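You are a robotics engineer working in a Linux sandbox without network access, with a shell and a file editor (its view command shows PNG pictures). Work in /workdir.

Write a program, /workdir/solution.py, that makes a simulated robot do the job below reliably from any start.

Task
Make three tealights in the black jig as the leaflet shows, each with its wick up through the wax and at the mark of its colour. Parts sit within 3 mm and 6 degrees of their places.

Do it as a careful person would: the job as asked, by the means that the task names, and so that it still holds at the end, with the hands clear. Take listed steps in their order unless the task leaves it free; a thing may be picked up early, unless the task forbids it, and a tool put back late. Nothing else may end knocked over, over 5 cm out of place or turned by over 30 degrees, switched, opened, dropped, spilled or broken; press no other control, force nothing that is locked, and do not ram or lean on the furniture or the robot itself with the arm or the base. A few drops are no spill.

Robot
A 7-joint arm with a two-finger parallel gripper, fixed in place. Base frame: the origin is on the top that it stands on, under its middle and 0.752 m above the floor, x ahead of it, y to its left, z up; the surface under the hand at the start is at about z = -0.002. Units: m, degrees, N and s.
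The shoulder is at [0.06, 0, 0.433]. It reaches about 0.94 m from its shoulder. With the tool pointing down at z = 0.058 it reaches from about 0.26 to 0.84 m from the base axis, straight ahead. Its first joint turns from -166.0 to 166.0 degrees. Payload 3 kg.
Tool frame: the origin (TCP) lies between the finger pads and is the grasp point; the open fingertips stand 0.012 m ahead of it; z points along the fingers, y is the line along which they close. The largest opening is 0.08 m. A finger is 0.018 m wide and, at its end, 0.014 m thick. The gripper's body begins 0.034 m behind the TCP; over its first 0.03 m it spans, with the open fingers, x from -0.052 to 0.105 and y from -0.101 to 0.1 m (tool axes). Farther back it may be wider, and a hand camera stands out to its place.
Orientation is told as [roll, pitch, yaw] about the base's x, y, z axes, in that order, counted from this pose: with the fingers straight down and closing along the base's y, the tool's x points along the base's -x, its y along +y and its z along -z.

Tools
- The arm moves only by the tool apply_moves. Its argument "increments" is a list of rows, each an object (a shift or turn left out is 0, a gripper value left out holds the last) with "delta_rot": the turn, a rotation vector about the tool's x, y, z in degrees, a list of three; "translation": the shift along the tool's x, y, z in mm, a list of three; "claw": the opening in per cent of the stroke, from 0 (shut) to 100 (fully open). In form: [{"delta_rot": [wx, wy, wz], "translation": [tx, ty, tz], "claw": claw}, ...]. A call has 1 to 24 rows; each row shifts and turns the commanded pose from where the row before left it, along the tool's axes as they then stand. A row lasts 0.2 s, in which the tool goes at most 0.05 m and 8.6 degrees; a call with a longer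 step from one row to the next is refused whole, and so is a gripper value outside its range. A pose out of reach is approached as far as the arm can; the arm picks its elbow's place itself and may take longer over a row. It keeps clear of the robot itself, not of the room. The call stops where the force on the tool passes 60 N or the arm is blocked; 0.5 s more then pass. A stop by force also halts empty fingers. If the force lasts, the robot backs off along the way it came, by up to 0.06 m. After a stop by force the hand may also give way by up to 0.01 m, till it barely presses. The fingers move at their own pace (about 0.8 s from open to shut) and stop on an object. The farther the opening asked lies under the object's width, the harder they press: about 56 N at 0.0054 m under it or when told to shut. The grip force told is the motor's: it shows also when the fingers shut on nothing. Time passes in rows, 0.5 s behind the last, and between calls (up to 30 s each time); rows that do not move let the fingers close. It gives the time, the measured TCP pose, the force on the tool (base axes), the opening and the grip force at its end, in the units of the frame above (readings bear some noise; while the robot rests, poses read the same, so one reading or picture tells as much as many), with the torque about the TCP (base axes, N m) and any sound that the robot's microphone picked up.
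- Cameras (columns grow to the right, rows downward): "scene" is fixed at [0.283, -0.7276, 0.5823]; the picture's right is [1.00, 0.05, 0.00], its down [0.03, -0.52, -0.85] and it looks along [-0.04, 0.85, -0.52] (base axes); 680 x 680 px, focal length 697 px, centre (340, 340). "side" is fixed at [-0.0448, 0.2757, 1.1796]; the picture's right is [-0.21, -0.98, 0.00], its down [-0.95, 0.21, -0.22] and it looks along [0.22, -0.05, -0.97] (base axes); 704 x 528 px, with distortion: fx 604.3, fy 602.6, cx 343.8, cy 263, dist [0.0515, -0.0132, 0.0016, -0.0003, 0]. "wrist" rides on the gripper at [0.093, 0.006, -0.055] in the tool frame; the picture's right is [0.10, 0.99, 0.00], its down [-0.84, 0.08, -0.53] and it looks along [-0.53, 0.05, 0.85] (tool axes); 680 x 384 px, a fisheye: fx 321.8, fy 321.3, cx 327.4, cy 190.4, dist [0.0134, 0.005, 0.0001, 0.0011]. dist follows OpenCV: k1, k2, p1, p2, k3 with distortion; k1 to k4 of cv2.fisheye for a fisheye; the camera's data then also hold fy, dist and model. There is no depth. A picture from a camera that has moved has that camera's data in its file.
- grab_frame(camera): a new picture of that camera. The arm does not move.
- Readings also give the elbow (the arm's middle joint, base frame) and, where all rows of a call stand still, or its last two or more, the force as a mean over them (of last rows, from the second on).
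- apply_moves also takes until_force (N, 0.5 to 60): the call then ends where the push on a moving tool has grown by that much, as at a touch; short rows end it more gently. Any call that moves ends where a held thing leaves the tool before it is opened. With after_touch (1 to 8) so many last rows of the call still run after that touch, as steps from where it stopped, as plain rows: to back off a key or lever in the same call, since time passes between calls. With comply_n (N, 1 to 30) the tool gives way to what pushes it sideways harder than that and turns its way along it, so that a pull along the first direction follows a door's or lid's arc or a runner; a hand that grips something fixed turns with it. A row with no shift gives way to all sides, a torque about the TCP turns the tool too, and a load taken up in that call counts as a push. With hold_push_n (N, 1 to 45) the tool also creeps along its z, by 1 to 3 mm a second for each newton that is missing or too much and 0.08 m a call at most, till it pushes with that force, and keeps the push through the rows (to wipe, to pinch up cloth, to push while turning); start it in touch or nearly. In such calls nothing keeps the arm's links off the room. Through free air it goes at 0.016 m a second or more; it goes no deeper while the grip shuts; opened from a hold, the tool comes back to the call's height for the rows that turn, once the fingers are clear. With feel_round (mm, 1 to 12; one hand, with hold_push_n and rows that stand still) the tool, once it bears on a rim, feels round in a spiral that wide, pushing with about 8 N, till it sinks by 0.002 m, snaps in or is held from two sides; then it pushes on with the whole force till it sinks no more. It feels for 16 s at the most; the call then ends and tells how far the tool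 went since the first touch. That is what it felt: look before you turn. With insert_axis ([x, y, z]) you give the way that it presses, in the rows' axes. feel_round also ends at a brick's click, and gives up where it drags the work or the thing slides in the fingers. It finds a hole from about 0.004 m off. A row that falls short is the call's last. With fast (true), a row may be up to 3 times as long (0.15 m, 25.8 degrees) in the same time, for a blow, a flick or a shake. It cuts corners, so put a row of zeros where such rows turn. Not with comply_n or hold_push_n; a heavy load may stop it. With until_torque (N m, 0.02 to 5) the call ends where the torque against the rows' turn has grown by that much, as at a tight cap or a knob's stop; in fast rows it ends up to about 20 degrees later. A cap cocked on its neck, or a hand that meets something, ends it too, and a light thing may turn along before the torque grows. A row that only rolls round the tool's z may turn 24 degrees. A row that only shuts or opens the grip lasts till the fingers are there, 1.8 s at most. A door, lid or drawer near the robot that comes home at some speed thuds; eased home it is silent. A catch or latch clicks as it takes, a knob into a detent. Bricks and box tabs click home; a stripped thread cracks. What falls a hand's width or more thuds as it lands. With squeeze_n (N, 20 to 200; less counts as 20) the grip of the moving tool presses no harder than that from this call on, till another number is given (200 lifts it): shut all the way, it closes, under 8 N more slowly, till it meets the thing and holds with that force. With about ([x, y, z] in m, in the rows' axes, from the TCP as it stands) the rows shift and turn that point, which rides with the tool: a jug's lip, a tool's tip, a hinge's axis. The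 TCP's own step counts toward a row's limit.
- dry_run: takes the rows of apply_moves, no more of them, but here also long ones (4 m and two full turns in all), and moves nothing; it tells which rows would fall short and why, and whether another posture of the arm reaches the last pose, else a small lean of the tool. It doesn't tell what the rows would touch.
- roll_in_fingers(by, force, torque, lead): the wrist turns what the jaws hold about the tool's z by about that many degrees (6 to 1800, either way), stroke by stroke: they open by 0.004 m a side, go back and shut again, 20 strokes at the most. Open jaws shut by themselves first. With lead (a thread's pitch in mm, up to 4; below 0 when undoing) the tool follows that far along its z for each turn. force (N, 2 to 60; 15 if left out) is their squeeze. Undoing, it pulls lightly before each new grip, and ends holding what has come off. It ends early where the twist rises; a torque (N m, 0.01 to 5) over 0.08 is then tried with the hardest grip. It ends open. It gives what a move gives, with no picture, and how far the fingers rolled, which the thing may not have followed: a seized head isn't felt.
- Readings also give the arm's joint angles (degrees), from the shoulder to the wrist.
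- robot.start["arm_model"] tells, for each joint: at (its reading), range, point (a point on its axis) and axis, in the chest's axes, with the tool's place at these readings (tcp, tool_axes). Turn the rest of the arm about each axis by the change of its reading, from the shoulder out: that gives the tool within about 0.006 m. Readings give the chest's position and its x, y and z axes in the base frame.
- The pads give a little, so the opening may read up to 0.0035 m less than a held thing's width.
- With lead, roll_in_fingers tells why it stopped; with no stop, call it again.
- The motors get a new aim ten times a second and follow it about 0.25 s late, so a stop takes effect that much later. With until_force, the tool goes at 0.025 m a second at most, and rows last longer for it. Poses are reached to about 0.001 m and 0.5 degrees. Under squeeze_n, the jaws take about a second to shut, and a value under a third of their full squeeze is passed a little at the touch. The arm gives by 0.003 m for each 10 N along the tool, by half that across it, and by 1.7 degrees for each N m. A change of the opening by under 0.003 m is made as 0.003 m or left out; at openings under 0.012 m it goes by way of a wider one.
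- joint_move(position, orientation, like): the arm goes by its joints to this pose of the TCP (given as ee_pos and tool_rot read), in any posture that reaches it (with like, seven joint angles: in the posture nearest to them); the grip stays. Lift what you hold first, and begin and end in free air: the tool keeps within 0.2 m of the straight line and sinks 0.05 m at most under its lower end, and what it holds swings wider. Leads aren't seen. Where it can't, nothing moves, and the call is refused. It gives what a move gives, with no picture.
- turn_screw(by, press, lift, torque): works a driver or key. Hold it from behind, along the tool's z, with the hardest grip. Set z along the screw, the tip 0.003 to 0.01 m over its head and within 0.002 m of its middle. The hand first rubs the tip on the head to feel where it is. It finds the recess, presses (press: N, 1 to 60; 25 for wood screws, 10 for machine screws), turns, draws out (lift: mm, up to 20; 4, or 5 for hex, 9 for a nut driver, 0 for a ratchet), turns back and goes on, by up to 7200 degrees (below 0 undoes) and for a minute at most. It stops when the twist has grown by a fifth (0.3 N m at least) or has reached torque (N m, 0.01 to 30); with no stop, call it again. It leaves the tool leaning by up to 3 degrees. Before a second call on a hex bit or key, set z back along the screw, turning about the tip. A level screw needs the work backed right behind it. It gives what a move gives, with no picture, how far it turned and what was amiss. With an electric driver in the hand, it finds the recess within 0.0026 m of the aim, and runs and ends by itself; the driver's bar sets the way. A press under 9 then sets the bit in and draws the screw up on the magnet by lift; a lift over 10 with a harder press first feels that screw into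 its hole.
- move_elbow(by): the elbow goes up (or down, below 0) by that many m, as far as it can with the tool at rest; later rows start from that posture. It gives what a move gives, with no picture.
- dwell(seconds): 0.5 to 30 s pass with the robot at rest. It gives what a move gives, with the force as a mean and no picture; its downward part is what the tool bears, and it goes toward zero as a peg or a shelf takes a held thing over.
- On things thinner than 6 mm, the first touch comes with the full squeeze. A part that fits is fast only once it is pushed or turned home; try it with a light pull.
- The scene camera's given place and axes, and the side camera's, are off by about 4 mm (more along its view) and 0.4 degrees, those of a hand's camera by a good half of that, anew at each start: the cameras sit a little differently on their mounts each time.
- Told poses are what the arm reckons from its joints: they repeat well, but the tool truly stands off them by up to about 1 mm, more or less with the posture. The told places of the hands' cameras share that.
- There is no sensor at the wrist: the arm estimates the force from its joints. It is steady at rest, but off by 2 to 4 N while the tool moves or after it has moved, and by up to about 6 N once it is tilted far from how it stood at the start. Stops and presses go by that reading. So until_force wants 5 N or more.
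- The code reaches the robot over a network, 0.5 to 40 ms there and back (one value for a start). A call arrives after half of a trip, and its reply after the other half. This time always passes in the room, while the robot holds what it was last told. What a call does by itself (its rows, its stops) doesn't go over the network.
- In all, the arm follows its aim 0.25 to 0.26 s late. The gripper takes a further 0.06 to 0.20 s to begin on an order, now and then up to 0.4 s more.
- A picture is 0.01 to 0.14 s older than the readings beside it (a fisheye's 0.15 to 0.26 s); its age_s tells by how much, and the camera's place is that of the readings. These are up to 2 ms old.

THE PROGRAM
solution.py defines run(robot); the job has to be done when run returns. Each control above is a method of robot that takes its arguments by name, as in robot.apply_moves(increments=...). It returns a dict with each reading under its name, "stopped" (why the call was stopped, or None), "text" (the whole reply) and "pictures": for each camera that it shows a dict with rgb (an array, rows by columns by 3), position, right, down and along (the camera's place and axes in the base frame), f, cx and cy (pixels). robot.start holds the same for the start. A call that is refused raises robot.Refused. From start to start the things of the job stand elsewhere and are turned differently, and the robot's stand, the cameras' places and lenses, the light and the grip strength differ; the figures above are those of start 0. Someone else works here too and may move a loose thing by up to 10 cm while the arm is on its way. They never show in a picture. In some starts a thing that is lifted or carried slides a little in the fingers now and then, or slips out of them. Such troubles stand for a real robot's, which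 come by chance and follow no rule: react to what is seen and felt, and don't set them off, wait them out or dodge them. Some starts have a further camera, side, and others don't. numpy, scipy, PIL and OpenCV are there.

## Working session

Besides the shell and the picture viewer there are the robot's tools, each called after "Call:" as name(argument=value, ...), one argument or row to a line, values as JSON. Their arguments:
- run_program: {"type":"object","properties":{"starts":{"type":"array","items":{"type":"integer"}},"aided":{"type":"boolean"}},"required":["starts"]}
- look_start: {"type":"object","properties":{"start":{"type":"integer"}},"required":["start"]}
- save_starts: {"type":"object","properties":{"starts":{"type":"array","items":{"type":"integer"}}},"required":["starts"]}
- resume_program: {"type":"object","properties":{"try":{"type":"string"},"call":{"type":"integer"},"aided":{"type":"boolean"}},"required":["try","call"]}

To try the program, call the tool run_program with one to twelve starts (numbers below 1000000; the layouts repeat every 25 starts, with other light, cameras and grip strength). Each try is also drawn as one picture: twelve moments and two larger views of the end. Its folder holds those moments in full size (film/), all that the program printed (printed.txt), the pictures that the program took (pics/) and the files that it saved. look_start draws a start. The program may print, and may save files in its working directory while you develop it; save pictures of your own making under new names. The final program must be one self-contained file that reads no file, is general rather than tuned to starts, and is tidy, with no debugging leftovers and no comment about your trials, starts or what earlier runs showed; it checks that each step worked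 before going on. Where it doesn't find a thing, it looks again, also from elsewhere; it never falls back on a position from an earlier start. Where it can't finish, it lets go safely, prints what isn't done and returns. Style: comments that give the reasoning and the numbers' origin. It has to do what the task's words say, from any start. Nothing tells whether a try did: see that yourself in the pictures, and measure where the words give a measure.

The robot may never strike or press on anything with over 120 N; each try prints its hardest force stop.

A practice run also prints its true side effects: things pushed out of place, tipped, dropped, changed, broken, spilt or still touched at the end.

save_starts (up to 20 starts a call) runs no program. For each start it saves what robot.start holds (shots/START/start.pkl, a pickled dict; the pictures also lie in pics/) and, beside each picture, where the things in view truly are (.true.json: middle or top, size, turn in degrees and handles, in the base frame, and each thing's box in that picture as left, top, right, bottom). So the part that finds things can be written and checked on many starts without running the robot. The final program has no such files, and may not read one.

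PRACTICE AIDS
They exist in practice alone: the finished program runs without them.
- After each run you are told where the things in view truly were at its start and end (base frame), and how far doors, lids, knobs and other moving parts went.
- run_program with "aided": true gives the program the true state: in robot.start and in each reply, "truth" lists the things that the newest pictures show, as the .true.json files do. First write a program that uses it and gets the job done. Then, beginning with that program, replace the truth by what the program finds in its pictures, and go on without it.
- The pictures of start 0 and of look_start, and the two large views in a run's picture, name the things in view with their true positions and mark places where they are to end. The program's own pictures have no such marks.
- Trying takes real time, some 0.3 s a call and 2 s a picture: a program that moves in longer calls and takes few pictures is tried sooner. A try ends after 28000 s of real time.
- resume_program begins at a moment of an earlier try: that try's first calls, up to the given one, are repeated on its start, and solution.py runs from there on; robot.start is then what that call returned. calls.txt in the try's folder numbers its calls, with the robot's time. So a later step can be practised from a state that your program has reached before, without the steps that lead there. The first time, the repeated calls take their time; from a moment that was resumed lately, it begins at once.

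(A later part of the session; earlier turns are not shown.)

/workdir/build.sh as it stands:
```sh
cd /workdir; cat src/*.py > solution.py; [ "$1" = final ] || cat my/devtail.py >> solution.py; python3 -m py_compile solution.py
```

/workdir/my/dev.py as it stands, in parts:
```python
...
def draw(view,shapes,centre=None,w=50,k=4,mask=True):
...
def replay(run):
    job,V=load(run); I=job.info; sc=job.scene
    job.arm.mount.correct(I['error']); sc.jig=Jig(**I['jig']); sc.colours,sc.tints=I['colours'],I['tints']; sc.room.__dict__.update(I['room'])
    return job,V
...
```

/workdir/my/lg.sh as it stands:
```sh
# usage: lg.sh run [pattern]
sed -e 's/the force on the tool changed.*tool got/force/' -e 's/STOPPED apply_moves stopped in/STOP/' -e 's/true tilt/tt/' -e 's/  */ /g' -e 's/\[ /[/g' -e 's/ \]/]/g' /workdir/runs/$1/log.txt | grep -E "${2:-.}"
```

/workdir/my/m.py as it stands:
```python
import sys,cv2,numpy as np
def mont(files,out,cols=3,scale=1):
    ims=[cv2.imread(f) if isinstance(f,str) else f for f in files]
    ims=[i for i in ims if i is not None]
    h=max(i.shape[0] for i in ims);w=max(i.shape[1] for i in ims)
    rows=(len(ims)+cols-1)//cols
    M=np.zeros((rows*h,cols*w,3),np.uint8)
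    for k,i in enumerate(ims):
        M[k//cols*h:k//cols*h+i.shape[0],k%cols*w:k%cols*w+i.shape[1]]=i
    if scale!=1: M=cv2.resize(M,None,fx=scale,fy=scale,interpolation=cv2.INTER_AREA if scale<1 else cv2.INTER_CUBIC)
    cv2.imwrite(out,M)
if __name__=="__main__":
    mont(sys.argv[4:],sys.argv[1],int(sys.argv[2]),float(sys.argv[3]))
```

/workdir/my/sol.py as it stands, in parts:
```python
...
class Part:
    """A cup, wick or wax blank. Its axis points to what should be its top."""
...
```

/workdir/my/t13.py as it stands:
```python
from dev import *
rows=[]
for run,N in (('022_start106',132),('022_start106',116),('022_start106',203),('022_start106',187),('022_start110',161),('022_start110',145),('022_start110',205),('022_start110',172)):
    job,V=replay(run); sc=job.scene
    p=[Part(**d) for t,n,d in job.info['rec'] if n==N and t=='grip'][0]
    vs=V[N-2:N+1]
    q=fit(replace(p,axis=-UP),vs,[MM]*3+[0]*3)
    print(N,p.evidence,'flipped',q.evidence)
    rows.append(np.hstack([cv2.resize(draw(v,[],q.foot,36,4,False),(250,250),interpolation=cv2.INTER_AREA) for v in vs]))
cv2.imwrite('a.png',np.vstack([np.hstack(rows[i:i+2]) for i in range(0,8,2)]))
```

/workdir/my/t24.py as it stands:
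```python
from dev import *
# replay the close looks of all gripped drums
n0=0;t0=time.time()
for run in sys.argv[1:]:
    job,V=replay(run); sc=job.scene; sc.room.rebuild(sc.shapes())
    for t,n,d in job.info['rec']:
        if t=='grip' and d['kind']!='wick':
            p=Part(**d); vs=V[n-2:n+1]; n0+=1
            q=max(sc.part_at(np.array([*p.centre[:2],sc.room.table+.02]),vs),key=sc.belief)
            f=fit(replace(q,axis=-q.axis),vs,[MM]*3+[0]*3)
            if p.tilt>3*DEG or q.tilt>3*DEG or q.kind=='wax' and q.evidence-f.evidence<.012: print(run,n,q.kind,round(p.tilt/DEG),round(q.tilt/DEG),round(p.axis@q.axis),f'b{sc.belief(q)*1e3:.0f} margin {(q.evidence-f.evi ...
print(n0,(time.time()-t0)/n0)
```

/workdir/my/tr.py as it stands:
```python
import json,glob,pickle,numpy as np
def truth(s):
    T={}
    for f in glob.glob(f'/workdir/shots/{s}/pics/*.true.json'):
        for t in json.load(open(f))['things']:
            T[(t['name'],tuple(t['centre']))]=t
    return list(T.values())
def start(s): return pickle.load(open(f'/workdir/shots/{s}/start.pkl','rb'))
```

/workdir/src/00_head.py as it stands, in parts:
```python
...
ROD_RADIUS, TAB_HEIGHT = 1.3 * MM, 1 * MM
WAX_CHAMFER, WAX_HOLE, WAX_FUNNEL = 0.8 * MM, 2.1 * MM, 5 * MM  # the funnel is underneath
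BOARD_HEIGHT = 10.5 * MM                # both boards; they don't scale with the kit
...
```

View /workdir/my/a.png

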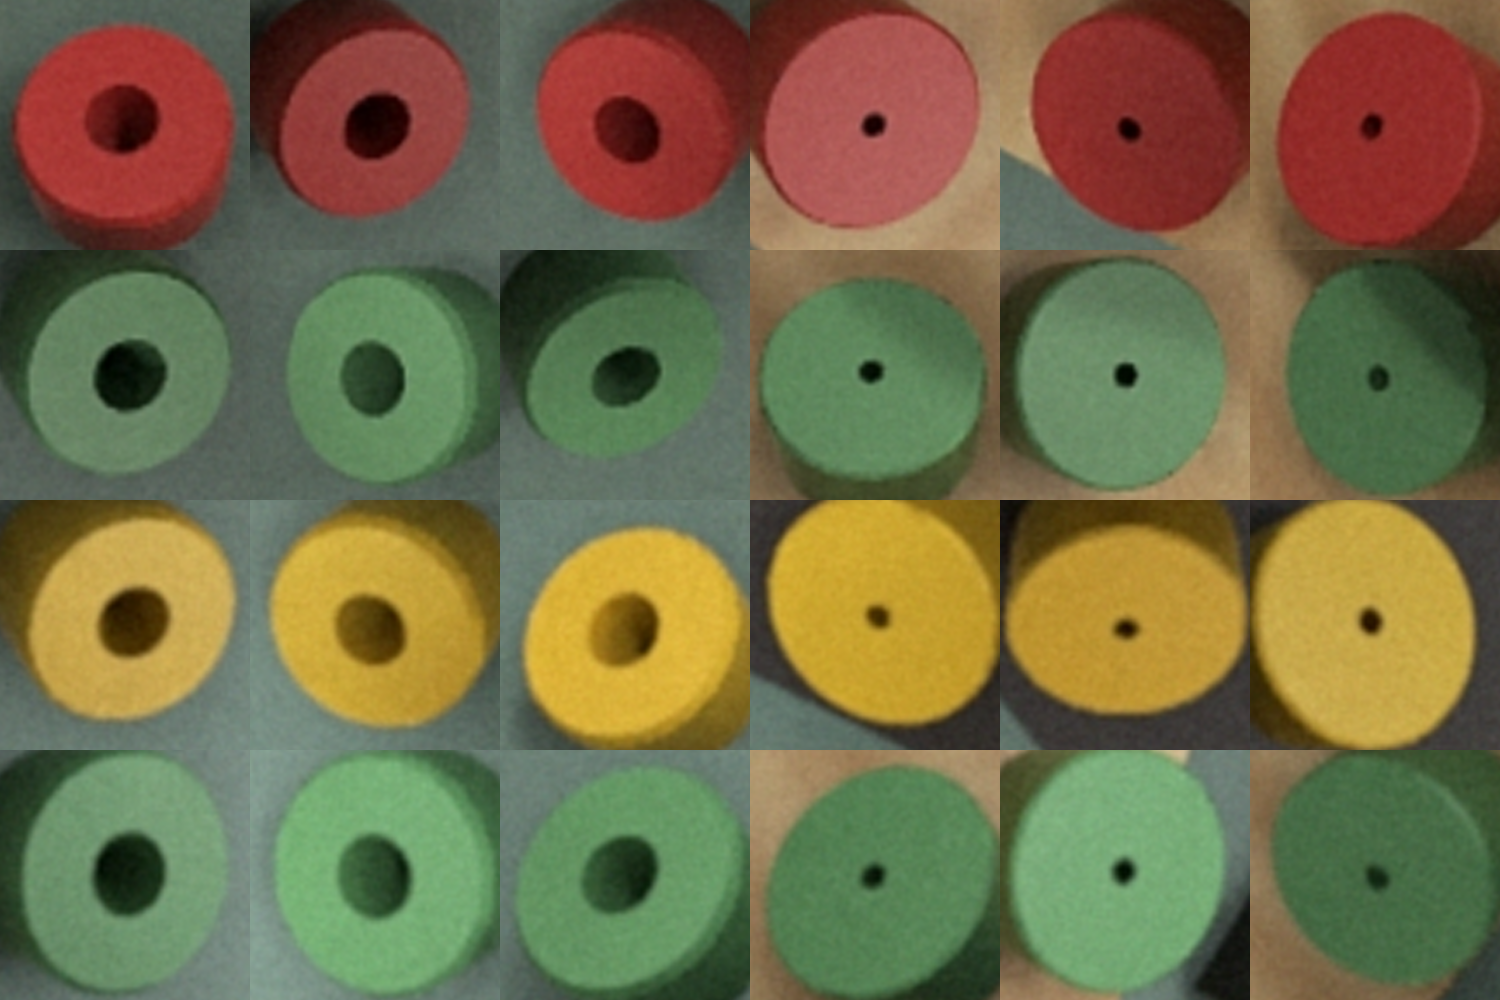

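```bash
cd /workdir; sed -i 's/2.1 \* MM, 5 \* MM  # the funnel/2.1 * MM, 6.1 * MM  # the funnel/' src/00_head.py; cd my; python3 t13.py; python3 t24.py 022_start106 022_start110 020_start8; cd ..; sh my/lg.sh 022_start106 . | sed -n '/^\[40[0-9]/,/^\[43[0-9]/p' | cut -c1-150 | head -30
```

```text
132 0.0805845461847318 flipped 0.10702782160470843
116 0.09084705292418967 flipped 0.07052801758338262
203 0.05895741067720927 flipped 0.0858190315388256
187 0.074919258883462 flipped 0.05328490358669733
161 0.07883150732640783 flipped 0.11228558682097138
145 0.08466845180814235 flipped 0.06692301485010611
205 0.05299357315309312 flipped 0.07981601598513487
172 0.08507050368294594 flipped 0.0667651183709916
022_start106 63 cup 28 28 1 b33 margin 5
022_start106 116 wax 180 0 -1 b120 margin 21
022_start106 124 wax 90 90 -1 b69 margin 15
022_start106 132 wax 2 180 -1 b92 margin 29
022_start106 140 wax 2 180 -1 b14 margin 13
022_start106 147 wax 178 0 -1 b98 margin 21
022_start106 151 wax 177 3 -1 b104 margin 19
022_start106 159 wax 90 90 1 b71 margin 9
022_start106 187 wax 180 0 -1 b85 margin 21
022_start106 195 wax 89 90 -1 b48 margin 9
022_start106 203 wax 2 179 -1 b64 margin 31
022_start110 41 cup 30 30 1 b30 margin 2
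022_start110 110 wax 180 0 -1 b106 margin 16
022_start110 118 wax 90 90 -1 b71 margin 11
022_start110 126 wax 2 180 -1 b88 margin 28
022_start110 130 wax 0 180 -1 b92 margin 29
[400 p136] down 11.2 [-0.1 -0.3 -0.3] True
[401 p137] inhand release wax [0.7 0.8 13.1] tt 179 clock 559.9
[410 p140] check 0 off [0. -0.4 0.3] cup [235.9 494.7 20.4] tilt 1.0 m0.74 ev60 ERR [0.9 -0.3 -0.6] tt 0
[410 p140] check 0 off [-0. 0.7 -0.2] wick [235.8 495.5 28.5] tilt 0.5 m0.85 ev16 ERR [0.8 0.5 -1.5] tt 0
[410 p140] check 0 off [0.2 -0.3 2.8] red wax [236. 494.5 24.] tilt 2.3 m0.60 ev31 ERR [1. 0.5 -1.] tt 179
[410 p140] grip red wax [236. 494.5 24.] tilt 2.3 m0.60 ev31 ERR [1. 0.5 -1.] tt 179
[410 p140] grip pose [235.5 494.3 82.5] [16.1 -2.3 0.] [73. 37. -2. 129. -2. 13. 57.] cost 0.20
[414 p141] pre red wax [236.7 495.6 24.2] tilt 2.3 m0.64 ev33 ERR [1.7 1.6 -0.8] tt 179
[417 p141] gap 36.5 34.031454924406695 [-0.3 -0.3 0.3]
[419 p141] TROUBLE the fingers missed the wax
[427 p144] check 0 off [0.1 -0.3 -0.4] cup [235.8 495. 20.7] tilt 0.9 m0.80 ev68 ERR [0.8 1. -0.3] tt 0
[427 p144] check 0 off [-0.2 -0.3 1.1] wick [235.8 494.9 30.7] tilt 0.4 m0.85 ev15 ERR [0.8 0.9 0.7] tt 0
[427 p144] check 0 off [0.1 -0.1 -0.6] red wax [236.1 495.1 21.5] tilt 2.5 m0.58 ev28 ERR [1.1 1.1 -0.5] tt 180
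[427 p144] == advance wax 1
[438 p147] update [368.9 111.1 14.8] 0.14 [145, 146, 147]Traceback (most recent call last):
  File "/workdir/my/t24.py", line 9, in <module>
    q=max(sc.part_at(np.array([*p.centre[:2],sc.room.table+.02]),vs),key=sc.belief)
ValueError: max() iterable argument is empty
```

```bash
cd /workdir; sed -i 's/^FLIP=1/FLIP=0/' my/devtail.py; sh build.sh
```

```text
(no output)
```

Call:
run_program(
  starts=[111,112,113,115,116,117,118,119,120,121,122,124],
)

```text
start 111: the program ran to its end; ended at 598 s after 430 calls; force stops 0; side effects: none; picture: runs/023_start111/film.png
truly, at the start (base frame, m): wicking jig middle [0.458, -0.032, 0.006], turned -58.0 degrees; steel candle cup middle [0.537, 0.298, 0.005], turned 156.0 degrees; waxed wick middle [0.532, 0.224, 0.024], turned -92.0 degrees; red wax blank middle [0.274, -0.106, 0.015], turned 21.0 degrees; steel candle cup middle [0.648, 0.209, 0.017], turned 180.0 degrees; waxed wick middle [0.694, 0.109, 0.024], turned 104.0 degrees; yellow wax blank middle [0.725, 0.153, 0.015], turned 44.0 degrees; steel candle cup middle [0.23, -0.236, 0.017], turned -121.0 degrees; waxed wick middle [0.631, 0.007, 0.024], turned 46.0 degrees; green wax blank middle [0.307, -0.303, 0.015], turned -170.0 degrees; yellow t-shirt middle [0.637, -0.193, 0.04], its own corners (two of the hem, then the upper outer ends) [[0.598, -0.094, -0.004], [0.608, -0.129, -0.004], [0.541, -0.152, 0.025], [0.552, -0.143, -0.002]], the middle of its top edge [0.663, -0.25, 0.073], 12% lying open; cup and wick board middle [0.622, 0.153, 0.0], turned -138.0 degrees
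truly, at the end (base frame, m): wicking jig middle [0.457, -0.033, 0.006], turned -58.0 degrees; steel candle cup middle [0.464, -0.028, 0.02], turned -139.0 degrees; waxed wick middle [0.498, -0.085, 0.029], turned -135.0 degrees; red wax blank middle [0.428, 0.027, 0.021], turned 124.0 degrees; steel candle cup middle [0.499, -0.085, 0.02], turned 180.0 degrees; waxed wick middle [0.463, -0.029, 0.029], turned 118.0 degrees; yellow wax blank middle [0.464, -0.028, 0.021], turned 103.0 degrees; steel candle cup middle [0.429, 0.028, 0.02], turned -78.0 degrees; waxed wick middle [0.428, 0.028, 0.029], turned -176.0 degrees; green wax blank middle [0.498, -0.084, 0.021], turned -150.0 degrees; yellow t-shirt middle [0.637, -0.193, 0.04], its own corners (two of the hem, then the upper outer ends) [[0.598, -0.094, -0.004], [0.608, -0.129, -0.004], [0.541, -0.152, 0.025], [0.552, -0.143, -0.002]], the middle of its top edge [0.663, -0.25, 0.073], 12% lying open; cup and wick board middle [0.622, 0.153, 0.0], turned -138.0 degrees
All three tealights are made.

start 112: the program ran to its end; ended at 613 s after 440 calls; force stops 0; side effects: none; picture: runs/023_start112/film.png
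truly, at the start (base frame, m): wicking jig middle [0.321, 0.148, 0.011], turned 82.0 degrees; steel candle cup middle [0.194, 0.53, 0.022], turned 101.0 degrees; waxed wick middle [0.124, 0.382, 0.019], turned -112.0 degrees; red wax blank middle [0.433, -0.184, 0.021], turned -41.0 degrees; steel candle cup middle [0.234, 0.467, 0.022], turned -174.0 degrees; waxed wick middle [0.269, 0.386, 0.03], turned 55.0 degrees; yellow wax blank middle [0.249, -0.127, 0.021], turned 16.0 degrees; steel candle cup middle [0.363, 0.469, 0.022], turned -43.0 degrees; waxed wick middle [0.341, 0.374, 0.03], turned -83.0 degrees; green wax blank middle [0.443, -0.054, 0.021], turned -106.0 degrees; cup and wick board middle [0.281, 0.45, 0.004], turned -89.0 degrees; mould half middle [0.301, 0.712, 0.045], turned -102.0 degrees; mould half middle [0.533, 0.643, 0.045], turned -109.0 degrees
truly, at the end (base frame, m): wicking jig middle [0.321, 0.148, 0.011], turned 82.0 degrees; steel candle cup middle [0.304, 0.077, 0.026], turned -124.0 degrees; waxed wick middle [0.322, 0.22, 0.036], turned -83.0 degrees; red wax blank middle [0.304, 0.077, 0.027], turned 155.0 degrees; steel candle cup middle [0.313, 0.149, 0.026], turned -6.0 degrees; waxed wick middle [0.313, 0.149, 0.036], turned 99.0 degrees; yellow wax blank middle [0.313, 0.149, 0.027], turned 60.0 degrees; steel candle cup middle [0.322, 0.22, 0.026], turned 100.0 degrees; waxed wick middle [0.305, 0.077, 0.036], turned -100.0 degrees; green wax blank middle [0.322, 0.22, 0.027], turned -2.0 degrees; yellow t-shirt middle [0.563, 0.256, 0.044], its own corners (two of the hem, then the upper outer ends) [[0.463, 0.291, 0.0], [0.495, 0.275, 0.0], [0.469, 0.21, 0.029], [0.469, 0.224, 0.002]], the middle of its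 top edge [0.623, 0.238, 0.077], 12% lying open
All three tealights are made.

start 113: the program did not end by itself; ended at 84 s after 89 calls; force stops 0; side effects: none; picture: runs/023_start113/film.png
truly, at the start (base frame, m): wicking jig middle [0.467, 0.112, 0.005], turned 90.0 degrees; steel candle cup middle [0.632, 0.384, 0.004], turned -64.0 degrees; waxed wick middle [0.565, 0.303, 0.012], turned 178.0 degrees; red wax blank middle [0.764, 0.121, 0.013], turned -8.0 degrees; steel candle cup middle [0.257, -0.056, 0.015], turned 19.0 degrees; waxed wick middle [0.769, 0.251, 0.023], turned -59.0 degrees; yellow wax blank middle [0.353, -0.22, 0.013], turned 176.0 degrees; steel candle cup middle [0.787, 0.351, 0.015], turned 21.0 degrees; waxed wick middle [0.697, 0.174, 0.023], turned 55.0 degrees; green wax blank middle [0.352, -0.064, 0.013], turned -107.0 degrees; tealight leaflet middle [0.445, -0.344, 0.124], turned -139.0 degrees; wax blank board middle [0.307, -0.102, -0.003], turned -133.0 degrees; mould half middle [0.65, 0.05, 0.044], turned -18.0 degrees; yellow t-shirt middle [0.754, -0.076, 0.037], its own corners (two of the hem, then the upper outer ends) [[0.723, 0.025, -0.007], [0.729, -0.01, -0.007], [0.661, -0.028, 0.022], [0.672, -0.021, -0.005]], the middle of its top edge [0.776, -0.135, 0.07], 12% lying open
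truly, at the end (base frame, m): wicking jig middle [0.467, 0.112, 0.005], turned 90.0 degrees; steel candle cup middle [0.632, 0.384, 0.004], turned -64.0 degrees; waxed wick middle [0.565, 0.303, 0.012], turned 178.0 degrees; red wax blank middle [0.764, 0.121, 0.013], turned -8.0 degrees; steel candle cup middle [0.257, -0.056, 0.015], turned 19.0 degrees; waxed wick middle [0.769, 0.251, 0.023], turned -59.0 degrees; yellow wax blank middle [0.353, -0.22, 0.013], turned 176.0 degrees; steel candle cup middle [0.787, 0.351, 0.015], turned 21.0 degrees; waxed wick middle [0.697, 0.174, 0.023], turned 55.0 degrees; green wax blank middle [0.352, -0.064, 0.013], turned -107.0 degrees; cup and wick board middle [0.768, 0.286, -0.003], turned -138.0 degrees

start 115: the program ran to its end; ended at 604 s after 419 calls; force stops 0; side effects: none; picture: runs/023_start115/film.png
truly, at the start (base frame, m): wicking jig middle [0.33, 0.473, 0.009], turned -178.0 degrees; steel candle cup middle [0.239, 0.106, 0.019], turned 101.0 degrees; waxed wick middle [0.199, 0.574, 0.027], turned 90.0 degrees; red wax blank middle [0.34, 0.228, 0.018], turned 112.0 degrees; steel candle cup middle [0.275, 0.585, 0.019], turned 172.0 degrees; waxed wick middle [0.29, 0.781, 0.027], turned 99.0 degrees; yellow wax blank middle [0.298, 0.264, 0.018], turned 123.0 degrees; steel candle cup middle [0.365, 0.555, 0.019], turned 100.0 degrees; waxed wick middle [0.433, 0.613, 0.027], turned -33.0 degrees; green wax blank middle [0.192, 0.779, 0.018], turned 123.0 degrees; wax blank board middle [0.299, 0.156, 0.003], turned -94.0 degrees; yellow t-shirt middle [0.578, 0.475, 0.043], its own corners (two of the hem, then the upper outer ends) [[0.48, 0.517, -0.001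], [0.511, 0.499, -0.001], [0.481, 0.435, 0.028], [0.482, 0.449, 0.001]], the middle of its top edge [0.636, 0.453, 0.076], 12% lying open; cup and wick board middle [0.306, 0.684, 0.003], turned -91.0 degrees
truly, at the end (base frame, m): wicking jig middle [0.33, 0.473, 0.009], turned -178.0 degrees; steel candle cup middle [0.33, 0.466, 0.023], turned -43.0 degrees; waxed wick middle [0.262, 0.462, 0.032], turned -34.0 degrees; red wax blank middle [0.397, 0.468, 0.024], turned -9.0 degrees; steel candle cup middle [0.263, 0.463, 0.023], turned -97.0 degrees; waxed wick middle [0.33, 0.466, 0.032], turned 82.0 degrees; yellow wax blank middle [0.33, 0.465, 0.024], turned -31.0 degrees; steel candle cup middle [0.397, 0.468, 0.023], turned -66.0 degrees; waxed wick middle [0.397, 0.468, 0.032], turned -169.0 degrees; green wax blank middle [0.262, 0.462, 0.024], turned 92.0 degrees; wax blank board middle [0.299, 0.156, 0.003], turned -94.0 degrees
All three tealights are made.

start 116: the program ran to its end; ended at 844 s after 585 calls; force stops 0; side effects: the hand isn't clear of long cup; picture: runs/023_start116/film.png
truly, at the start (base frame, m): wicking jig middle [0.183, -0.221, 0.008], turned 133.0 degrees; steel candle cup middle [0.352, 0.06, 0.019], turned -81.0 degrees; waxed wick middle [0.27, 0.063, 0.016], turned 82.0 degrees; red wax blank middle [-0.082, -0.312, 0.017], turned -169.0 degrees; steel candle cup middle [0.146, -0.337, 0.019], turned 102.0 degrees; waxed wick middle [0.477, 0.039, 0.026], turned -158.0 degrees; yellow wax blank middle [0.562, -0.042, 0.017], turned -77.0 degrees; steel candle cup middle [0.404, -0.049, 0.019], turned -87.0 degrees; waxed wick middle [0.428, -0.132, 0.026], turned -87.0 degrees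; green wax blank middle [-0.06, -0.445, 0.017], turned -112.0 degrees; cup and wick board middle [0.459, -0.015, 0.002], turned -139.0 degrees; yellow t-shirt middle [0.461, -0.347, 0.042], its own corners (two of the hem, then the upper outer ends) [[0.425, -0.247, -0.002], [0.433, -0.282, -0.002], [0.366, -0.303, 0.027], [0.377, -0.295, 0.0]], the middle of its top edge [0.485, -0.405, 0.075], 12% lying open; mould half middle [0.766, -0.13, 0.047], turned 157.0 degrees
truly, at the end (base frame, m): wicking jig middle [0.183, -0.221, 0.008], turned 133.0 degrees; steel candle cup middle [0.13, -0.177, 0.023], turned -151.0 degrees; waxed wick middle [0.227, -0.234, 0.04], turned 0.0 degrees; red wax blank middle [-0.082, -0.312, 0.017], turned -169.0 degrees; steel candle cup middle [0.177, -0.226, 0.023], turned 98.0 degrees; waxed wick middle [0.177, -0.227, 0.032], turned 126.0 degrees; yellow wax blank middle [0.562, -0.042, 0.017], turned -77.0 degrees; steel candle cup middle [0.224, -0.277, 0.023], turned 138.0 degrees; waxed wick middle [0.224, -0.277, 0.032], turned 153.0 degrees; green wax blank middle [-0.06, -0.445, 0.017], turned -112.0 degrees; wax blank board middle [-0.007, -0.348, 0.002], turned -130.0 degrees; yellow t-shirt middle [0.461, -0.347, 0.042], its own corners (two of the hem, then the upper outer ends) [[0.425, -0.247, -0.002], [0.433, -0.282, -0.002], [0.366, -0.303, 0.027], [0.377, -0.295, 0.0]], the middle of its top edge [0.485, -0.405, 0.075], 12% lying open; tealight leaflet middle [0.136, -0.623, 0.129], turned -135.0 degrees; cup and wick board middle [0.459, -0.015, 0.002], turned -139.0 degrees; mould half middle [-0.122, -0.572, 0.047], turned 58.0 degrees
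Pocket 1: the fingers missed the cup.
CRASH e(slot)
    ~~~~~~~~~~~~^^^^^^
  File "solution.py", line 1901, in _a
    if _tries[k]>10: raise RuntimeError('dev abort')
                     ^^^^^^^^^^^^^^^^^^^^^^^^^^^^^^^
RuntimeError: dev abort

start 117: the program ran to its end; ended at 557 s after 421 calls; force stops 0; side effects: none; picture: runs/023_start117/film.png
truly, at the start (base frame, m): wicking jig middle [0.26, 0.33, 0.007], turned 3.0 degrees; steel candle cup middle [0.18, 0.71, 0.018], turned -50.0 degrees; waxed wick middle [0.115, 0.549, 0.014], turned -88.0 degrees; red wax blank middle [0.384, 0.583, 0.016], turned -16.0 degrees; steel candle cup middle [0.365, 0.71, 0.018], turned 127.0 degrees; waxed wick middle [0.25, 0.665, 0.025], turned -166.0 degrees; yellow wax blank middle [0.365, 0.054, 0.016], turned -11.0 degrees; steel candle cup middle [0.245, 0.175, 0.018], turned -175.0 degrees; waxed wick middle [0.274, 0.592, 0.025], turned 9.0 degrees; green wax blank middle [0.274, 0.01, 0.016], turned -12.0 degrees; cup and wick board middle [0.276, 0.616, 0.001], turned -86.0 degrees; mould half middle [-0.011, 0.75, 0.041], turned 57.0 degrees
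truly, at the end (base frame, m): wicking jig middle [0.26, 0.33, 0.007], turned 3.0 degrees; steel candle cup middle [0.326, 0.341, 0.021], turned -90.0 degrees; red wax blank middle [0.193, 0.334, 0.022], turned 31.0 degrees; steel candle cup middle [0.193, 0.334, 0.021], turned 26.0 degrees; yellow wax blank middle [0.259, 0.338, 0.022], turned -48.0 degrees; steel candle cup middle [0.26, 0.338, 0.021], turned -153.0 degrees; green wax blank middle [0.326, 0.341, 0.022], turned 27.0 degrees; wax blank board middle [0.303, 0.069, 0.001], turned -87.0 degrees; yellow t-shirt middle [0.549, 0.426, 0.041], its own corners (two of the hem, then the upper outer ends) [[0.449, 0.462, -0.003], [0.481, 0.446, -0.003], [0.454, 0.381, 0.026], [0.455, 0.394, -0.001]], the middle of its top edge [0.608, 0.408, 0.074], 12% lying open
All three tealights are made.

start 118: the program ran to its end; ended at 558 s after 409 calls; force stops 0; side effects: none; picture: runs/023_start118/film.png
truly, at the start (base frame, m): wicking jig middle [0.289, 0.388, 0.009], turned -31.0 degrees; steel candle cup middle [0.328, 0.083, 0.02], turned -48.0 degrees; waxed wick middle [0.126, 0.539, 0.016], turned 153.0 degrees; red wax blank middle [0.226, 0.178, 0.018], turned 161.0 degrees; steel candle cup middle [0.236, 0.598, 0.02], turned 119.0 degrees; waxed wick middle [0.265, 0.636, 0.027], turned 69.0 degrees; yellow wax blank middle [0.282, 0.753, 0.018], turned -31.0 degrees; steel candle cup middle [0.428, 0.566, 0.02], turned -90.0 degrees; waxed wick middle [0.358, 0.586, 0.027], turned -167.0 degrees; green wax blank middle [0.279, -0.042, 0.018], turned 75.0 degrees
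truly, at the end (base frame, m): wicking jig middle [0.289, 0.388, 0.009], turned -31.0 degrees; steel candle cup middle [0.351, 0.36, 0.023], turned -54.0 degrees; waxed wick middle [0.293, 0.395, 0.032], turned 147.0 degrees; red wax blank middle [0.234, 0.429, 0.024], turned -155.0 degrees; steel candle cup middle [0.234, 0.429, 0.023], turned -128.0 degrees; waxed wick middle [0.233, 0.43, 0.032], turned 24.0 degrees; yellow wax blank middle [0.293, 0.396, 0.024], turned 133.0 degrees; steel candle cup middle [0.293, 0.395, 0.023], turned -111.0 degrees; waxed wick middle [0.351, 0.361, 0.032], turned 76.0 degrees; green wax blank middle [0.351, 0.36, 0.024], turned 120.0 degrees
All three tealights are made.

start 119: the program ran to its end; ended at 565 s after 415 calls; force stops 0; side effects: none; picture: runs/023_start119/film.png
truly, at the start (base frame, m): wicking jig middle [0.496, 0.156, 0.005], turned -36.0 degrees; steel candle cup middle [0.573, 0.473, 0.004], turned 168.0 degrees; waxed wick middle [0.278, 0.015, 0.023], turned 83.0 degrees; red wax blank middle [0.69, 0.451, 0.014], turned -135.0 degrees; steel candle cup middle [0.723, 0.204, 0.015], turned 59.0 degrees; waxed wick middle [0.394, -0.012, 0.023], turned -129.0 degrees; yellow wax blank middle [0.755, 0.35, 0.014], turned -175.0 degrees; steel candle cup middle [0.432, -0.04, 0.015], turned -36.0 degrees; waxed wick middle [0.756, 0.234, 0.023], turned 72.0 degrees; green wax blank middle [0.663, 0.31, 0.014], turned -63.0 degrees; wax blank board middle [0.677, 0.329, -0.002], turned -142.0 degrees
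truly, at the end (base frame, m): wicking jig middle [0.496, 0.156, 0.005], turned -36.0 degrees; steel candle cup middle [0.555, 0.122, 0.019], turned -157.0 degrees; waxed wick middle [0.447, 0.201, 0.028], turned 176.0 degrees; red wax blank middle [0.447, 0.201, 0.02], turned 150.0 degrees; steel candle cup middle [0.501, 0.162, 0.019], turned 176.0 degrees; waxed wick middle [0.5, 0.162, 0.028], turned -59.0 degrees; yellow wax blank middle [0.501, 0.163, 0.02], turned 66.0 degrees; steel candle cup middle [0.446, 0.201, 0.019], turned -9.0 degrees; waxed wick middle [0.555, 0.122, 0.028], turned -97.0 degrees; green wax blank middle [0.555, 0.122, 0.02], turned 13.0 degrees; cup and wick board middle [0.333, -0.033, -0.002], turned -131.0 degrees
All three tealights are made.

start 120: the program did not end by itself; ended at 81 s after 86 calls; force stops 0; side effects: none; picture: runs/023_start120/film.png
truly, at the start (base frame, m): wicking jig middle [0.299, 0.349, 0.002], turned 3.0 degrees; steel candle cup middle [0.215, 0.019, 0.012], turned 99.0 degrees; waxed wick middle [0.101, 0.548, 0.009], turned -40.0 degrees; red wax blank middle [0.352, 0.774, 0.011], turned 98.0 degrees; steel candle cup middle [0.34, 0.573, 0.002], turned -167.0 degrees; waxed wick middle [0.23, 0.767, 0.02], turned 125.0 degrees; yellow wax blank middle [0.171, 0.718, 0.011], turned 56.0 degrees; steel candle cup middle [0.361, 0.135, 0.012], turned -160.0 degrees; waxed wick middle [0.283, 0.706, 0.02], turned -69.0 degrees; green wax blank middle [0.211, 0.197, 0.011], turned 69.0 degrees; yellow t-shirt middle [0.519, 0.465, 0.036], its own corners (two of the hem, then the upper outer ends) [[0.42, 0.503, -0.008], [0.452, 0.486, -0.008], [0.423, 0.422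, 0.021], [0.424, 0.435, -0.006]], the middle of its top edge [0.578, 0.445, 0.069], 12% lying open; wax blank board middle [0.262, 0.106, -0.004], turned -88.0 degrees; mould half middle [0.456, 0.639, 0.043], turned -46.0 degrees; cup and wick board middle [0.218, 0.72, -0.004], turned -108.0 degrees
truly, at the end (base frame, m): wicking jig middle [0.299, 0.349, 0.002], turned 3.0 degrees; steel candle cup middle [0.215, 0.019, 0.012], turned 99.0 degrees; waxed wick middle [0.101, 0.548, 0.009], turned -40.0 degrees; red wax blank middle [0.352, 0.774, 0.011], turned 98.0 degrees; steel candle cup middle [0.34, 0.573, 0.002], turned -167.0 degrees; waxed wick middle [0.23, 0.767, 0.02], turned 125.0 degrees; yellow wax blank middle [0.171, 0.718, 0.011], turned 56.0 degrees; steel candle cup middle [0.361, 0.135, 0.012], turned -160.0 degrees; waxed wick middle [0.283, 0.706, 0.02], turned -69.0 degrees; green wax blank middle [0.211, 0.197, 0.011], turned 69.0 degrees; cup and wick board middle [0.218, 0.72, -0.004], turned -108.0 degrees

start 121: the program ran to its end; ended at 661 s after 470 calls; force stops 0; side effects: none; picture: runs/023_start121/film.png
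truly, at the start (base frame, m): wicking jig middle [0.394, 0.358, 0.008], turned -28.0 degrees; steel candle cup middle [0.287, 0.549, 0.017], turned 92.0 degrees; waxed wick middle [0.217, 0.67, -0.001], turned 84.0 degrees; red wax blank middle [0.337, 0.227, 0.016], turned 56.0 degrees; steel candle cup middle [0.288, 0.247, 0.017], turned 20.0 degrees; waxed wick middle [0.365, 0.633, 0.026], turned 56.0 degrees; yellow wax blank middle [0.406, 0.727, 0.016], turned 32.0 degrees; steel candle cup middle [0.46, 0.719, 0.017], turned 155.0 degrees; waxed wick middle [0.446, 0.548, 0.026], turned 161.0 degrees; green wax blank middle [0.403, 0.174, 0.016], turned -141.0 degrees; yellow t-shirt middle [0.637, 0.412, 0.04], its own corners (two of the hem, then the upper outer ends) [[0.545, 0.464, -0.004], [0.574, 0.443, -0.004], [0.536, 0.383, 0.025], [0.539, 0.397, -0.002]], the middle of its top edge [0.693, 0.384, 0.073], 12% lying open; tealight leaflet middle [0.594, 0.071, 0.127], turned -95.0 degrees; wax blank board middle [0.317, 0.122, 0.0], turned -101.0 degrees; mould half middle [0.139, 0.461, 0.048], turned 99.0 degrees; cup and wick board middle [0.398, 0.646, 0.0], turned -103.0 degrees
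truly, at the end (base frame, m): wicking jig middle [0.394, 0.358, 0.008], turned -28.0 degrees; steel candle cup middle [0.333, 0.4, 0.023], turned -175.0 degrees; waxed wick middle [0.462, 0.333, 0.032], turned -59.0 degrees; red wax blank middle [0.334, 0.399, 0.024], turned 163.0 degrees; steel candle cup middle [0.398, 0.366, 0.023], turned 54.0 degrees; waxed wick middle [0.398, 0.366, 0.032], turned -124.0 degrees; yellow wax blank middle [0.398, 0.366, 0.024], turned -148.0 degrees; steel candle cup middle [0.463, 0.332, 0.023], turned 148.0 degrees; waxed wick middle [0.333, 0.399, 0.032], turned -132.0 degrees; green wax blank middle [0.462, 0.332, 0.024], turned 99.0 degrees; wax blank board middle [0.317, 0.122, 0.0], turned -101.0 degrees; mould half middle [0.139, 0.461, 0.048], turned 99.0 degrees; tealight leaflet middle [0.594, 0.071, 0.127], turned -95.0 degrees
All three tealights are made.

start 122: the program ran to its end; ended at 562 s after 408 calls; force stops 0; side effects: none; picture: runs/023_start122/film.png
truly, at the start (base frame, m): wicking jig middle [0.344, 0.22, 0.011], turned -147.0 degrees; steel candle cup middle [0.452, 0.362, 0.021], turned 68.0 degrees; waxed wick middle [0.208, 0.458, 0.018], turned -42.0 degrees; red wax blank middle [0.313, 0.372, 0.02], turned 150.0 degrees; steel candle cup middle [0.366, -0.063, 0.021], turned -63.0 degrees; waxed wick middle [0.404, 0.541, 0.029], turned -9.0 degrees; yellow wax blank middle [0.492, 0.575, 0.02], turned -86.0 degrees; steel candle cup middle [0.261, -0.078, 0.021], turned 117.0 degrees; waxed wick middle [0.443, 0.507, 0.029], turned 9.0 degrees; green wax blank middle [0.273, 0.012, 0.02], turned -17.0 degrees; yellow t-shirt middle [0.619, 0.217, 0.045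], its own corners (two of the hem, then the upper outer ends) [[0.527, 0.27, 0.001], [0.556, 0.248, 0.001], [0.518, 0.189, 0.03], [0.521, 0.202, 0.003]], the middle of its top edge [0.674, 0.189, 0.078], 12% lying open; wax blank board middle [0.31, -0.102, 0.005], turned -100.0 degrees
truly, at the end (base frame, m): wicking jig middle [0.343, 0.22, 0.011], turned -147.0 degrees; steel candle cup middle [0.292, 0.178, 0.024], turned 9.0 degrees; waxed wick middle [0.292, 0.178, 0.033], turned 112.0 degrees; red wax blank middle [0.402, 0.248, 0.025], turned 151.0 degrees; steel candle cup middle [0.348, 0.213, 0.024], turned 162.0 degrees; waxed wick middle [0.348, 0.214, 0.033], turned -70.0 degrees; yellow wax blank middle [0.348, 0.213, 0.025], turned 35.0 degrees; steel candle cup middle [0.402, 0.249, 0.024], turned 148.0 degrees; waxed wick middle [0.402, 0.248, 0.033], turned 8.0 degrees; green wax blank middle [0.292, 0.178, 0.025], turned 44.0 degrees; yellow t-shirt middle [0.619, 0.217, 0.045], its own corners (two of the hem, then the upper outer ends) [[0.527, 0.27, 0.001], [0.556, 0.248, 0.001], [0.518, 0.189, 0.03], [0.521, 0.202, 0.003]], the middle of its top edge [0.674, 0.189, 0.078], 12% lying open; cup and wick board middle [0.394, 0.469, 0.005], turned -91.0 degrees
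All three tealights are made.

start 124: the program ran to its end; ended at 571 s after 418 calls; force stops 0; side effects: none; picture: runs/023_start124/film.png
truly, at the start (base frame, m): wicking jig middle [0.328, 0.423, 0.011], turned -20.0 degrees; steel candle cup middle [0.22, 0.595, 0.01], turned -131.0 degrees; waxed wick middle [0.297, 0.601, 0.029], turned 77.0 degrees; red wax blank middle [0.424, 0.181, 0.02], turned 104.0 degrees; steel candle cup middle [0.341, 0.064, 0.021], turned -49.0 degrees; waxed wick middle [0.445, 0.634, 0.029], turned 107.0 degrees; yellow wax blank middle [0.514, 0.595, 0.02], turned 13.0 degrees; steel candle cup middle [0.401, 0.635, 0.021], turned 167.0 degrees; waxed wick middle [0.524, 0.54, 0.029], turned 89.0 degrees; green wax blank middle [0.198, 0.237, 0.02], turned 150.0 degrees; wax blank board middle [0.308, 0.105, 0.003], turned -99.0 degrees
truly, at the end (base frame, m): wicking jig middle [0.328, 0.423, 0.011], turned -20.0 degrees; steel candle cup middle [0.397, 0.407, 0.025], turned 74.0 degrees; waxed wick middle [0.265, 0.455, 0.035], turned 42.0 degrees; red wax blank middle [0.265, 0.455, 0.026], turned -158.0 degrees; steel candle cup middle [0.265, 0.455, 0.025], turned 55.0 degrees; waxed wick middle [0.331, 0.43, 0.035], turned 2.0 degrees; yellow wax blank middle [0.331, 0.43, 0.026], turned -83.0 degrees; steel candle cup middle [0.331, 0.431, 0.025], turned 16.0 degrees; waxed wick middle [0.397, 0.407, 0.035], turned 122.0 degrees; green wax blank middle [0.397, 0.407, 0.026], turned 105.0 degrees; wax blank board middle [0.308, 0.105, 0.003], turned -99.0 degrees
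All three tealights are made.
```

```bash
cd /workdir; for r in 023_start113 023_start120; do ls -la --time-style=full-iso runs/$r | cut -c24-; cat runs/$r/printed.txt; tail -3 runs/$r/calls.txt; sh my/lg.sh $r . | grep -v ' b[0-9]' | tail -5 | cut -c1-200; done; free -m; cat /sys/fs/cgroup/memory.max /sys/fs/cgroup/memory.events 2>/dev/null; df -h /workdir | tail -1; du -sh runs; ls -ld --time-style=full-iso runs/023*/film.png | cut -c30-
```

```text
nt    4096 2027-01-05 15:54:21.802458076 +0000 .
nt    4096 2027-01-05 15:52:17.490452833 +0000 ..
nt    1854 1970-01-01 00:00:00.000000000 +0000 calls.txt
nt    4096 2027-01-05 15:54:20.918458039 +0000 film
nt 1115118 1970-01-01 00:00:00.000000000 +0000 film.png
nt     106 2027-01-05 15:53:10.894455085 +0000 log.txt
nt    4096 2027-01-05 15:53:26.204074621 +0000 pics
nt       0 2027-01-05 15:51:40.455589114 +0000 printed.txt
nt  100703 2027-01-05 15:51:40.165335576 +0000 solution.py
87 82.6 s grab_frame
88 83.5 s joint_move
89 83.5 s grab_frame
[72 p32] jig [466.5 111.6 17.8] 1.0366003768473315 0.8629447776067789 [2.6 -2.1 -0.7 -1.6 2.1 -0.2] 10

nt    4096 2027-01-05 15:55:27.294460838 +0000 .
nt    4096 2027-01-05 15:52:17.490452833 +0000 ..
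nt    1793 1970-01-01 00:00:00.000000000 +0000 calls.txt
nt    4096 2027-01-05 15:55:27.162460833 +0000 film
nt 1048121 1970-01-01 00:00:00.000000000 +0000 film.png
nt     106 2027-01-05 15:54:20.462458020 +0000 log.txt
nt    4096 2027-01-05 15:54:32.843666855 +0000 pics
nt       0 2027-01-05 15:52:17.434452830 +0000 printed.txt
nt  100703 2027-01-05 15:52:17.074772236 +0000 solution.py
84 79.7 s grab_frame
85 80.6 s joint_move
86 80.6 s grab_frame
[72 p32] jig [299.1 348.4 13.4] 0.9341996252465348 0.9001564324118584 [0.4 0.5 -5.8 -1.9 4.7 -4.8] 10
               total        used        free      shared  buff/cache   available
Mem:            3983         361        3538          13         322        3622
Swap:              0           0           0
/dev/vda        252G  6.6G   75G   9% /
4.9G	runs
556 1970-01-01 00:00:00.000000000 +0000 runs/023_start111/film.png
267 1970-01-01 00:00:00.000000000 +0000 runs/023_start112/film.png
118 1970-01-01 00:00:00.000000000 +0000 runs/023_start113/film.png
528 1970-01-01 00:00:00.000000000 +0000 runs/023_start115/film.png
399 1970-01-01 00:00:00.000000000 +0000 runs/023_start116/film.png
611 1970-01-01 00:00:00.000000000 +0000 runs/023_start117/film.png
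310 1970-01-01 00:00:00.000000000 +0000 runs/023_start118/film.png
377 1970-01-01 00:00:00.000000000 +0000 runs/023_start119/film.png
121 1970-01-01 00:00:00.000000000 +0000 runs/023_start120/film.png
992 1970-01-01 00:00:00.000000000 +0000 runs/023_start121/film.png
819 1970-01-01 00:00:00.000000000 +0000 runs/023_start122/film.png
471 1970-01-01 00:00:00.000000000 +0000 runs/023_start124/film.png
```

```bash
cd /workdir; sh my/lg.sh 023_start116 'TROUBLE|== adv|grip |insert|stage|STOP|REFUSED|gap|held' | head -50 | cut -c1-150
```

```text
[81 p35] == advance cup 0
[87 p38] grip cup [352.3 59.5 19.2] tilt 0.0 m0.69 ev79 
[87 p38] grip pose [353. 59.7 78.5] [14.6 7.5 0.] [13. 24. -1. 163. -1. 0. -2.] cost 0.06
[93 p39] gap 0.0 38.05586966889464 [0.7 0. -0.2]
[95 p39] TROUBLE the fingers missed the cup
[95 p39] == advance cup 0
[103 p42] grip cup [403.9 -50. 19.1] tilt 0.0 m0.80 ev97 
[103 p42] grip pose [403.9 -50. 77.3] [60. 0. 0.] [-8. 28. -0. 159. -0. -6. -68.] cost 0.09
[110 p43] gap 37.6 38.05586966889464 [0.1 -0.3 -0.3]
[112 p44] held moved [-0.2 -0. 0.3] 0.0 cup [404.1 -50. 63.8] tilt 0.1 m0.71 ev40 
[112 p44] insert pose [223.8 -276.5 88.3] [-75. -0.1 0.] [-59. 24. -0. 164. -0. -8. 16.] cost 0.17
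[115 p45] held moved [-0.4 -0.1 0.6] 0.6 cup [223.3 -277.6 74.8] tilt 0.6 m0.75 ev43 
[121 p46] STOP row 8: force [0.7, 0.7, 1.6]
[131 p49] == advance cup 1
[138 p52] grip cup [145. -337.7 17.7] tilt 0.4 m0.70 ev80 
[138 p52] grip pose [145.2 -339.1 77.8] [-85.3 15.3 -0.3] [-79. 26. 2. 150. 3. 18. 6.] cost 0.24
[147 p53] gap 37.400000000000006 38.05586966889464 [-0. 0.2 0.5]
[149 p54] held moved [0.6 0. -0.3] -0.7 cup [145.5 -336.8 63.3] tilt 0.6 m0.58 ev48 
[149 p54] insert pose [177.2 -229.2 90.7] [-90. 15.8 0.] [-80. 20. 14. 166. 11. 9. 13.] cost 0.67
[151 p55] held moved [0.2 0.1 -0.] -0.3 cup [177.9 -227.3 75.6] tilt 0.4 m0.70 ev52 
[157 p56] STOP row 8: force [-0.3, 0.7, 1.4]
[166 p59] == advance cup 2
[188 p69] grip cup [363.7 1.4 19.3] tilt 0.2 m0.78 ev95 
[188 p69] grip pose [366.7 1.1 80.5] [-4.1 37.5 0.3] [-2. 30. 1. 142. 2. 45. 1.] cost 0.62
[194 p70] gap 37.6 38.05586966889464 [1.2 0.8 -0.1]
[196 p71] held moved [-0. -0.2 -0.3] -0.7 cup [362.7 1.5 65.4] tilt 0.8 m0.80 ev81 
[196 p71] insert pose [131.1 -182. 91.] [-75. 38.2 -0.] [-73. 22. 2. 162. 4. 35. 1.] cost 1.31
[199 p72] held moved [0. 0.1 -0.1] 0.0 cup [128.8 -178.2 75.2] tilt 0.4 m0.70 ev67 
[205 p73] STOP row 8: force [-1.2, 0.9, 1.9]
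[214 p76] == advance wick 0
[221 p79] grip wick [428.3 -133.1 28.] tilt 0.0 m0.83 ev48 
[221 p79] grip pose [428.3 -133.1 92.5] [45. 0. 0.] [-20. 26. 0. 153. -0. 1. -65.] cost 0.09
[227 p80] gap 1.7 2.53705797792631 [-0.1 0.4 0.2]
[229 p81] held moved [0.3 0. 0.4] -0.1 wick [426.9 -134.2 72.3] tilt 0.1 m0.85 ev35 
[229 p81] insert pose [223.2 -277.8 104.2] [-75. -0. 0.] [-60. 20. -0. 165. -0. -5. 15.] cost 0.03
[232 p82] held moved [-0.1 -0. -0.] 0.0 wick [222.7 -277.6 84.5] tilt 0.3 m0.18 ev22 
[238 p83] STOP row 16: force [0.4, 2.2, 1.4]
[248 p86] == advance wick 1
[255 p89] grip wick [476.9 37.4 26.8] tilt 0.0 m0.81 ev46 
[255 p89] grip pose [478.8 37.4 93.9] [0. 22.5 0.] [3. 30. 1. 133. 2. 39. 3.] cost 0.34
[261 p90] gap 1.5 2.53705797792631 [-0.2 -0.2 0.4]
[263 p91] held moved [-0. 0.1 -0.] 0.0 wick [476.6 37.3 72.1] tilt 0.0 m0.90 ev22 
[263 p91] insert pose [177. -228.4 106.3] [-75. 22.4 0.] [-70. 16. 5. 163. 7. 23. 4.] cost 0.44
[266 p92] held moved [-0.1 -0.1 -0.] -0.1 wick [176.4 -226.9 84.4] tilt 0.1 m0.62 ev12 
[272 p93] STOP row 16: force [0.8, 0.7, 2.4]
[281 p96] == advance wick 2
[288 p99] grip wick [270.1 62.4 14.9] tilt 1.1 m0.74 ev39 
[288 p99] grip pose [273.1 63.1 82.4] [22.4 37.5 1.4] [19. 25. -1. 157. -2. 36. -2.] cost 0.66
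[294 p100] gap 1.7 2.53705797792631 [-0.5 0.1 -0.3]
[296 p101] held moved [-0.1 0. -0.1] -0.1 wick [270.4 62.5 60.7] tilt 0.9 m0.76 ev6 
```

```bash
cd /workdir; sh my/lg.sh 023_start116 'TROUBLE|== adv|grip |insert|stage|STOP|REFUSED|gap|held|sight' | sed -n '/^\[296/,$p' | head -32 | cut -c1-150
```

```text
[296 p101] held moved [-0.1 0. -0.1] -0.1 wick [270.4 62.5 60.7] tilt 0.9 m0.76 ev6 
[296 p101] insert pose [130. -180.4 106.3] [-75. 37.5 0.] [-73. 18. 2. 163. 4. 36. 1.] cost 1.17
[299 p102] held moved [2.7 0.8 7.1] 10.7 wick [128.4 -171.8 80.3] tilt 10.5 m0.52 ev11 
[299 p102] stage pose [225.2 -231.4 112.5] [-60. 25. 0.] [-57. 17. 2. 157. 3. 31. 2.] cost 0.28
[311 p105] == advance wick 2
[319 p108] grip wick [230.1 -236.2 39.6] tilt 0.0 m0.87 ev50 
[319 p108] grip pose [231.6 -238.8 107.1] [-60. 37.5 0.] [-57. 24. 2. 146. 3. 47. 2.] cost 0.61
[326 p109] gap 1.5 2.53705797792631 [0.1 0.8 0.3]
[328 p110] held moved [0.3 -0. 0.3] 0.3 wick [230.1 -236.6 84.9] tilt 0.4 m0.80 ev8 
[328 p110] insert pose [130.7 -179.8 107.3] [-75. 37.3 0.] [-72. 17. 2. 164. 4. 36. 1.] cost 1.14
[330 p111] held moved [-3.1 0.7 9.5] 14.3 wick [129. -174.4 75.1] tilt 14.3 m0.56 ev12 
[330 p111] stage pose [224.4 -228.3 118.3] [-60. 25. 0.] [-57. 16. 2. 158. 3. 31. 2.] cost 0.34
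[343 p114] == advance wick 2
[350 p117] grip wick [227.6 -234.5 41.3] tilt 0.0 m0.86 ev51 
[350 p117] grip pose [229.1 -237.1 108.8] [-60. 37.5 0.] [-58. 23. 2. 147. 3. 47. 2.] cost 0.61
[357 p118] gap 1.7 2.53705797792631 [-0. 0.1 -0.2]
[359 p119] held moved [0.1 0.1 0.1] 0.1 wick [226.6 -233.6 86.6] tilt 0.1 m0.81 ev8 
[359 p119] insert pose [130.8 -180.3 106.5] [-75. 37.5 0.] [-72. 18. 2. 163. 4. 36. 1.] cost 1.14
[361 p120] held moved [-0.5 0.8 8.6] 11.7 wick [129.1 -173. 77.7] tilt 11.6 m0.58 ev13 
[361 p120] stage pose [225.1 -229.8 115.5] [-60. 25. 0.] [-57. 16. 2. 158. 3. 31. 2.] cost 0.13
[373 p123] == advance wick 2
[381 p126] grip wick [227.9 -236.5 39.8] tilt 0.0 m0.88 ev51 
[381 p126] grip pose [229.4 -239.2 107.3] [-60. 37.5 0.] [-58. 24. 2. 147. 2. 47. 2.] cost 0.61
[388 p127] gap 1.7 2.53705797792631 [0.4 0.7 -0.4]
[390 p128] held moved [0.2 -0.3 0.2] 0.2 wick [228.3 -236.4 85.5] tilt 0.4 m0.74 ev7 
[390 p128] insert pose [129.6 -180.3 106.4] [-90. 37.2 0.] [-82. 17. 7. 164. 12. 35. 3.] cost 1.13
[392 p129] held moved [0.1 0.9 7.9] 11.6 wick [130.1 -172.7 77.6] tilt 11.4 m0.54 ev12 
[392 p129] stage pose [224.5 -229.9 114.5] [-60. 25. 0.] [-57. 17. 2. 158. 3. 31. 2.] cost 0.09
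[405 p132] == advance wick 2
[412 p135] grip wick [227. -235.4 39.4] tilt 0.0 m0.85 ev50 
[412 p135] grip pose [228.5 -238. 106.9] [-60. 37.5 0.] [-58. 24. 2. 147. 2. 47. 2.] cost 0.61
[418 p136] gap 1.7 2.53705797792631 [0.2 -0. -0.2]
```

```bash
cd /workdir/my; cat > t13.py <<'E'
from dev import *
job,V=replay('023_start116'); ims=[]
for N in (101,102,111,129):
    R=[Part(**d) for t,n,d in job.info['rec'] if n==N and t.startswith('held')]
    ims.append(np.vstack([cv2.resize(draw(V[N],[r],R[0].centre,60,5,k),(380,380),interpolation=cv2.INTER_AREA) for r,k in zip(R,(1,0))]))
cv2.imwrite('a.png',np.hstack(ims))
E
python3 t13.py
```

```text
(no output)
```

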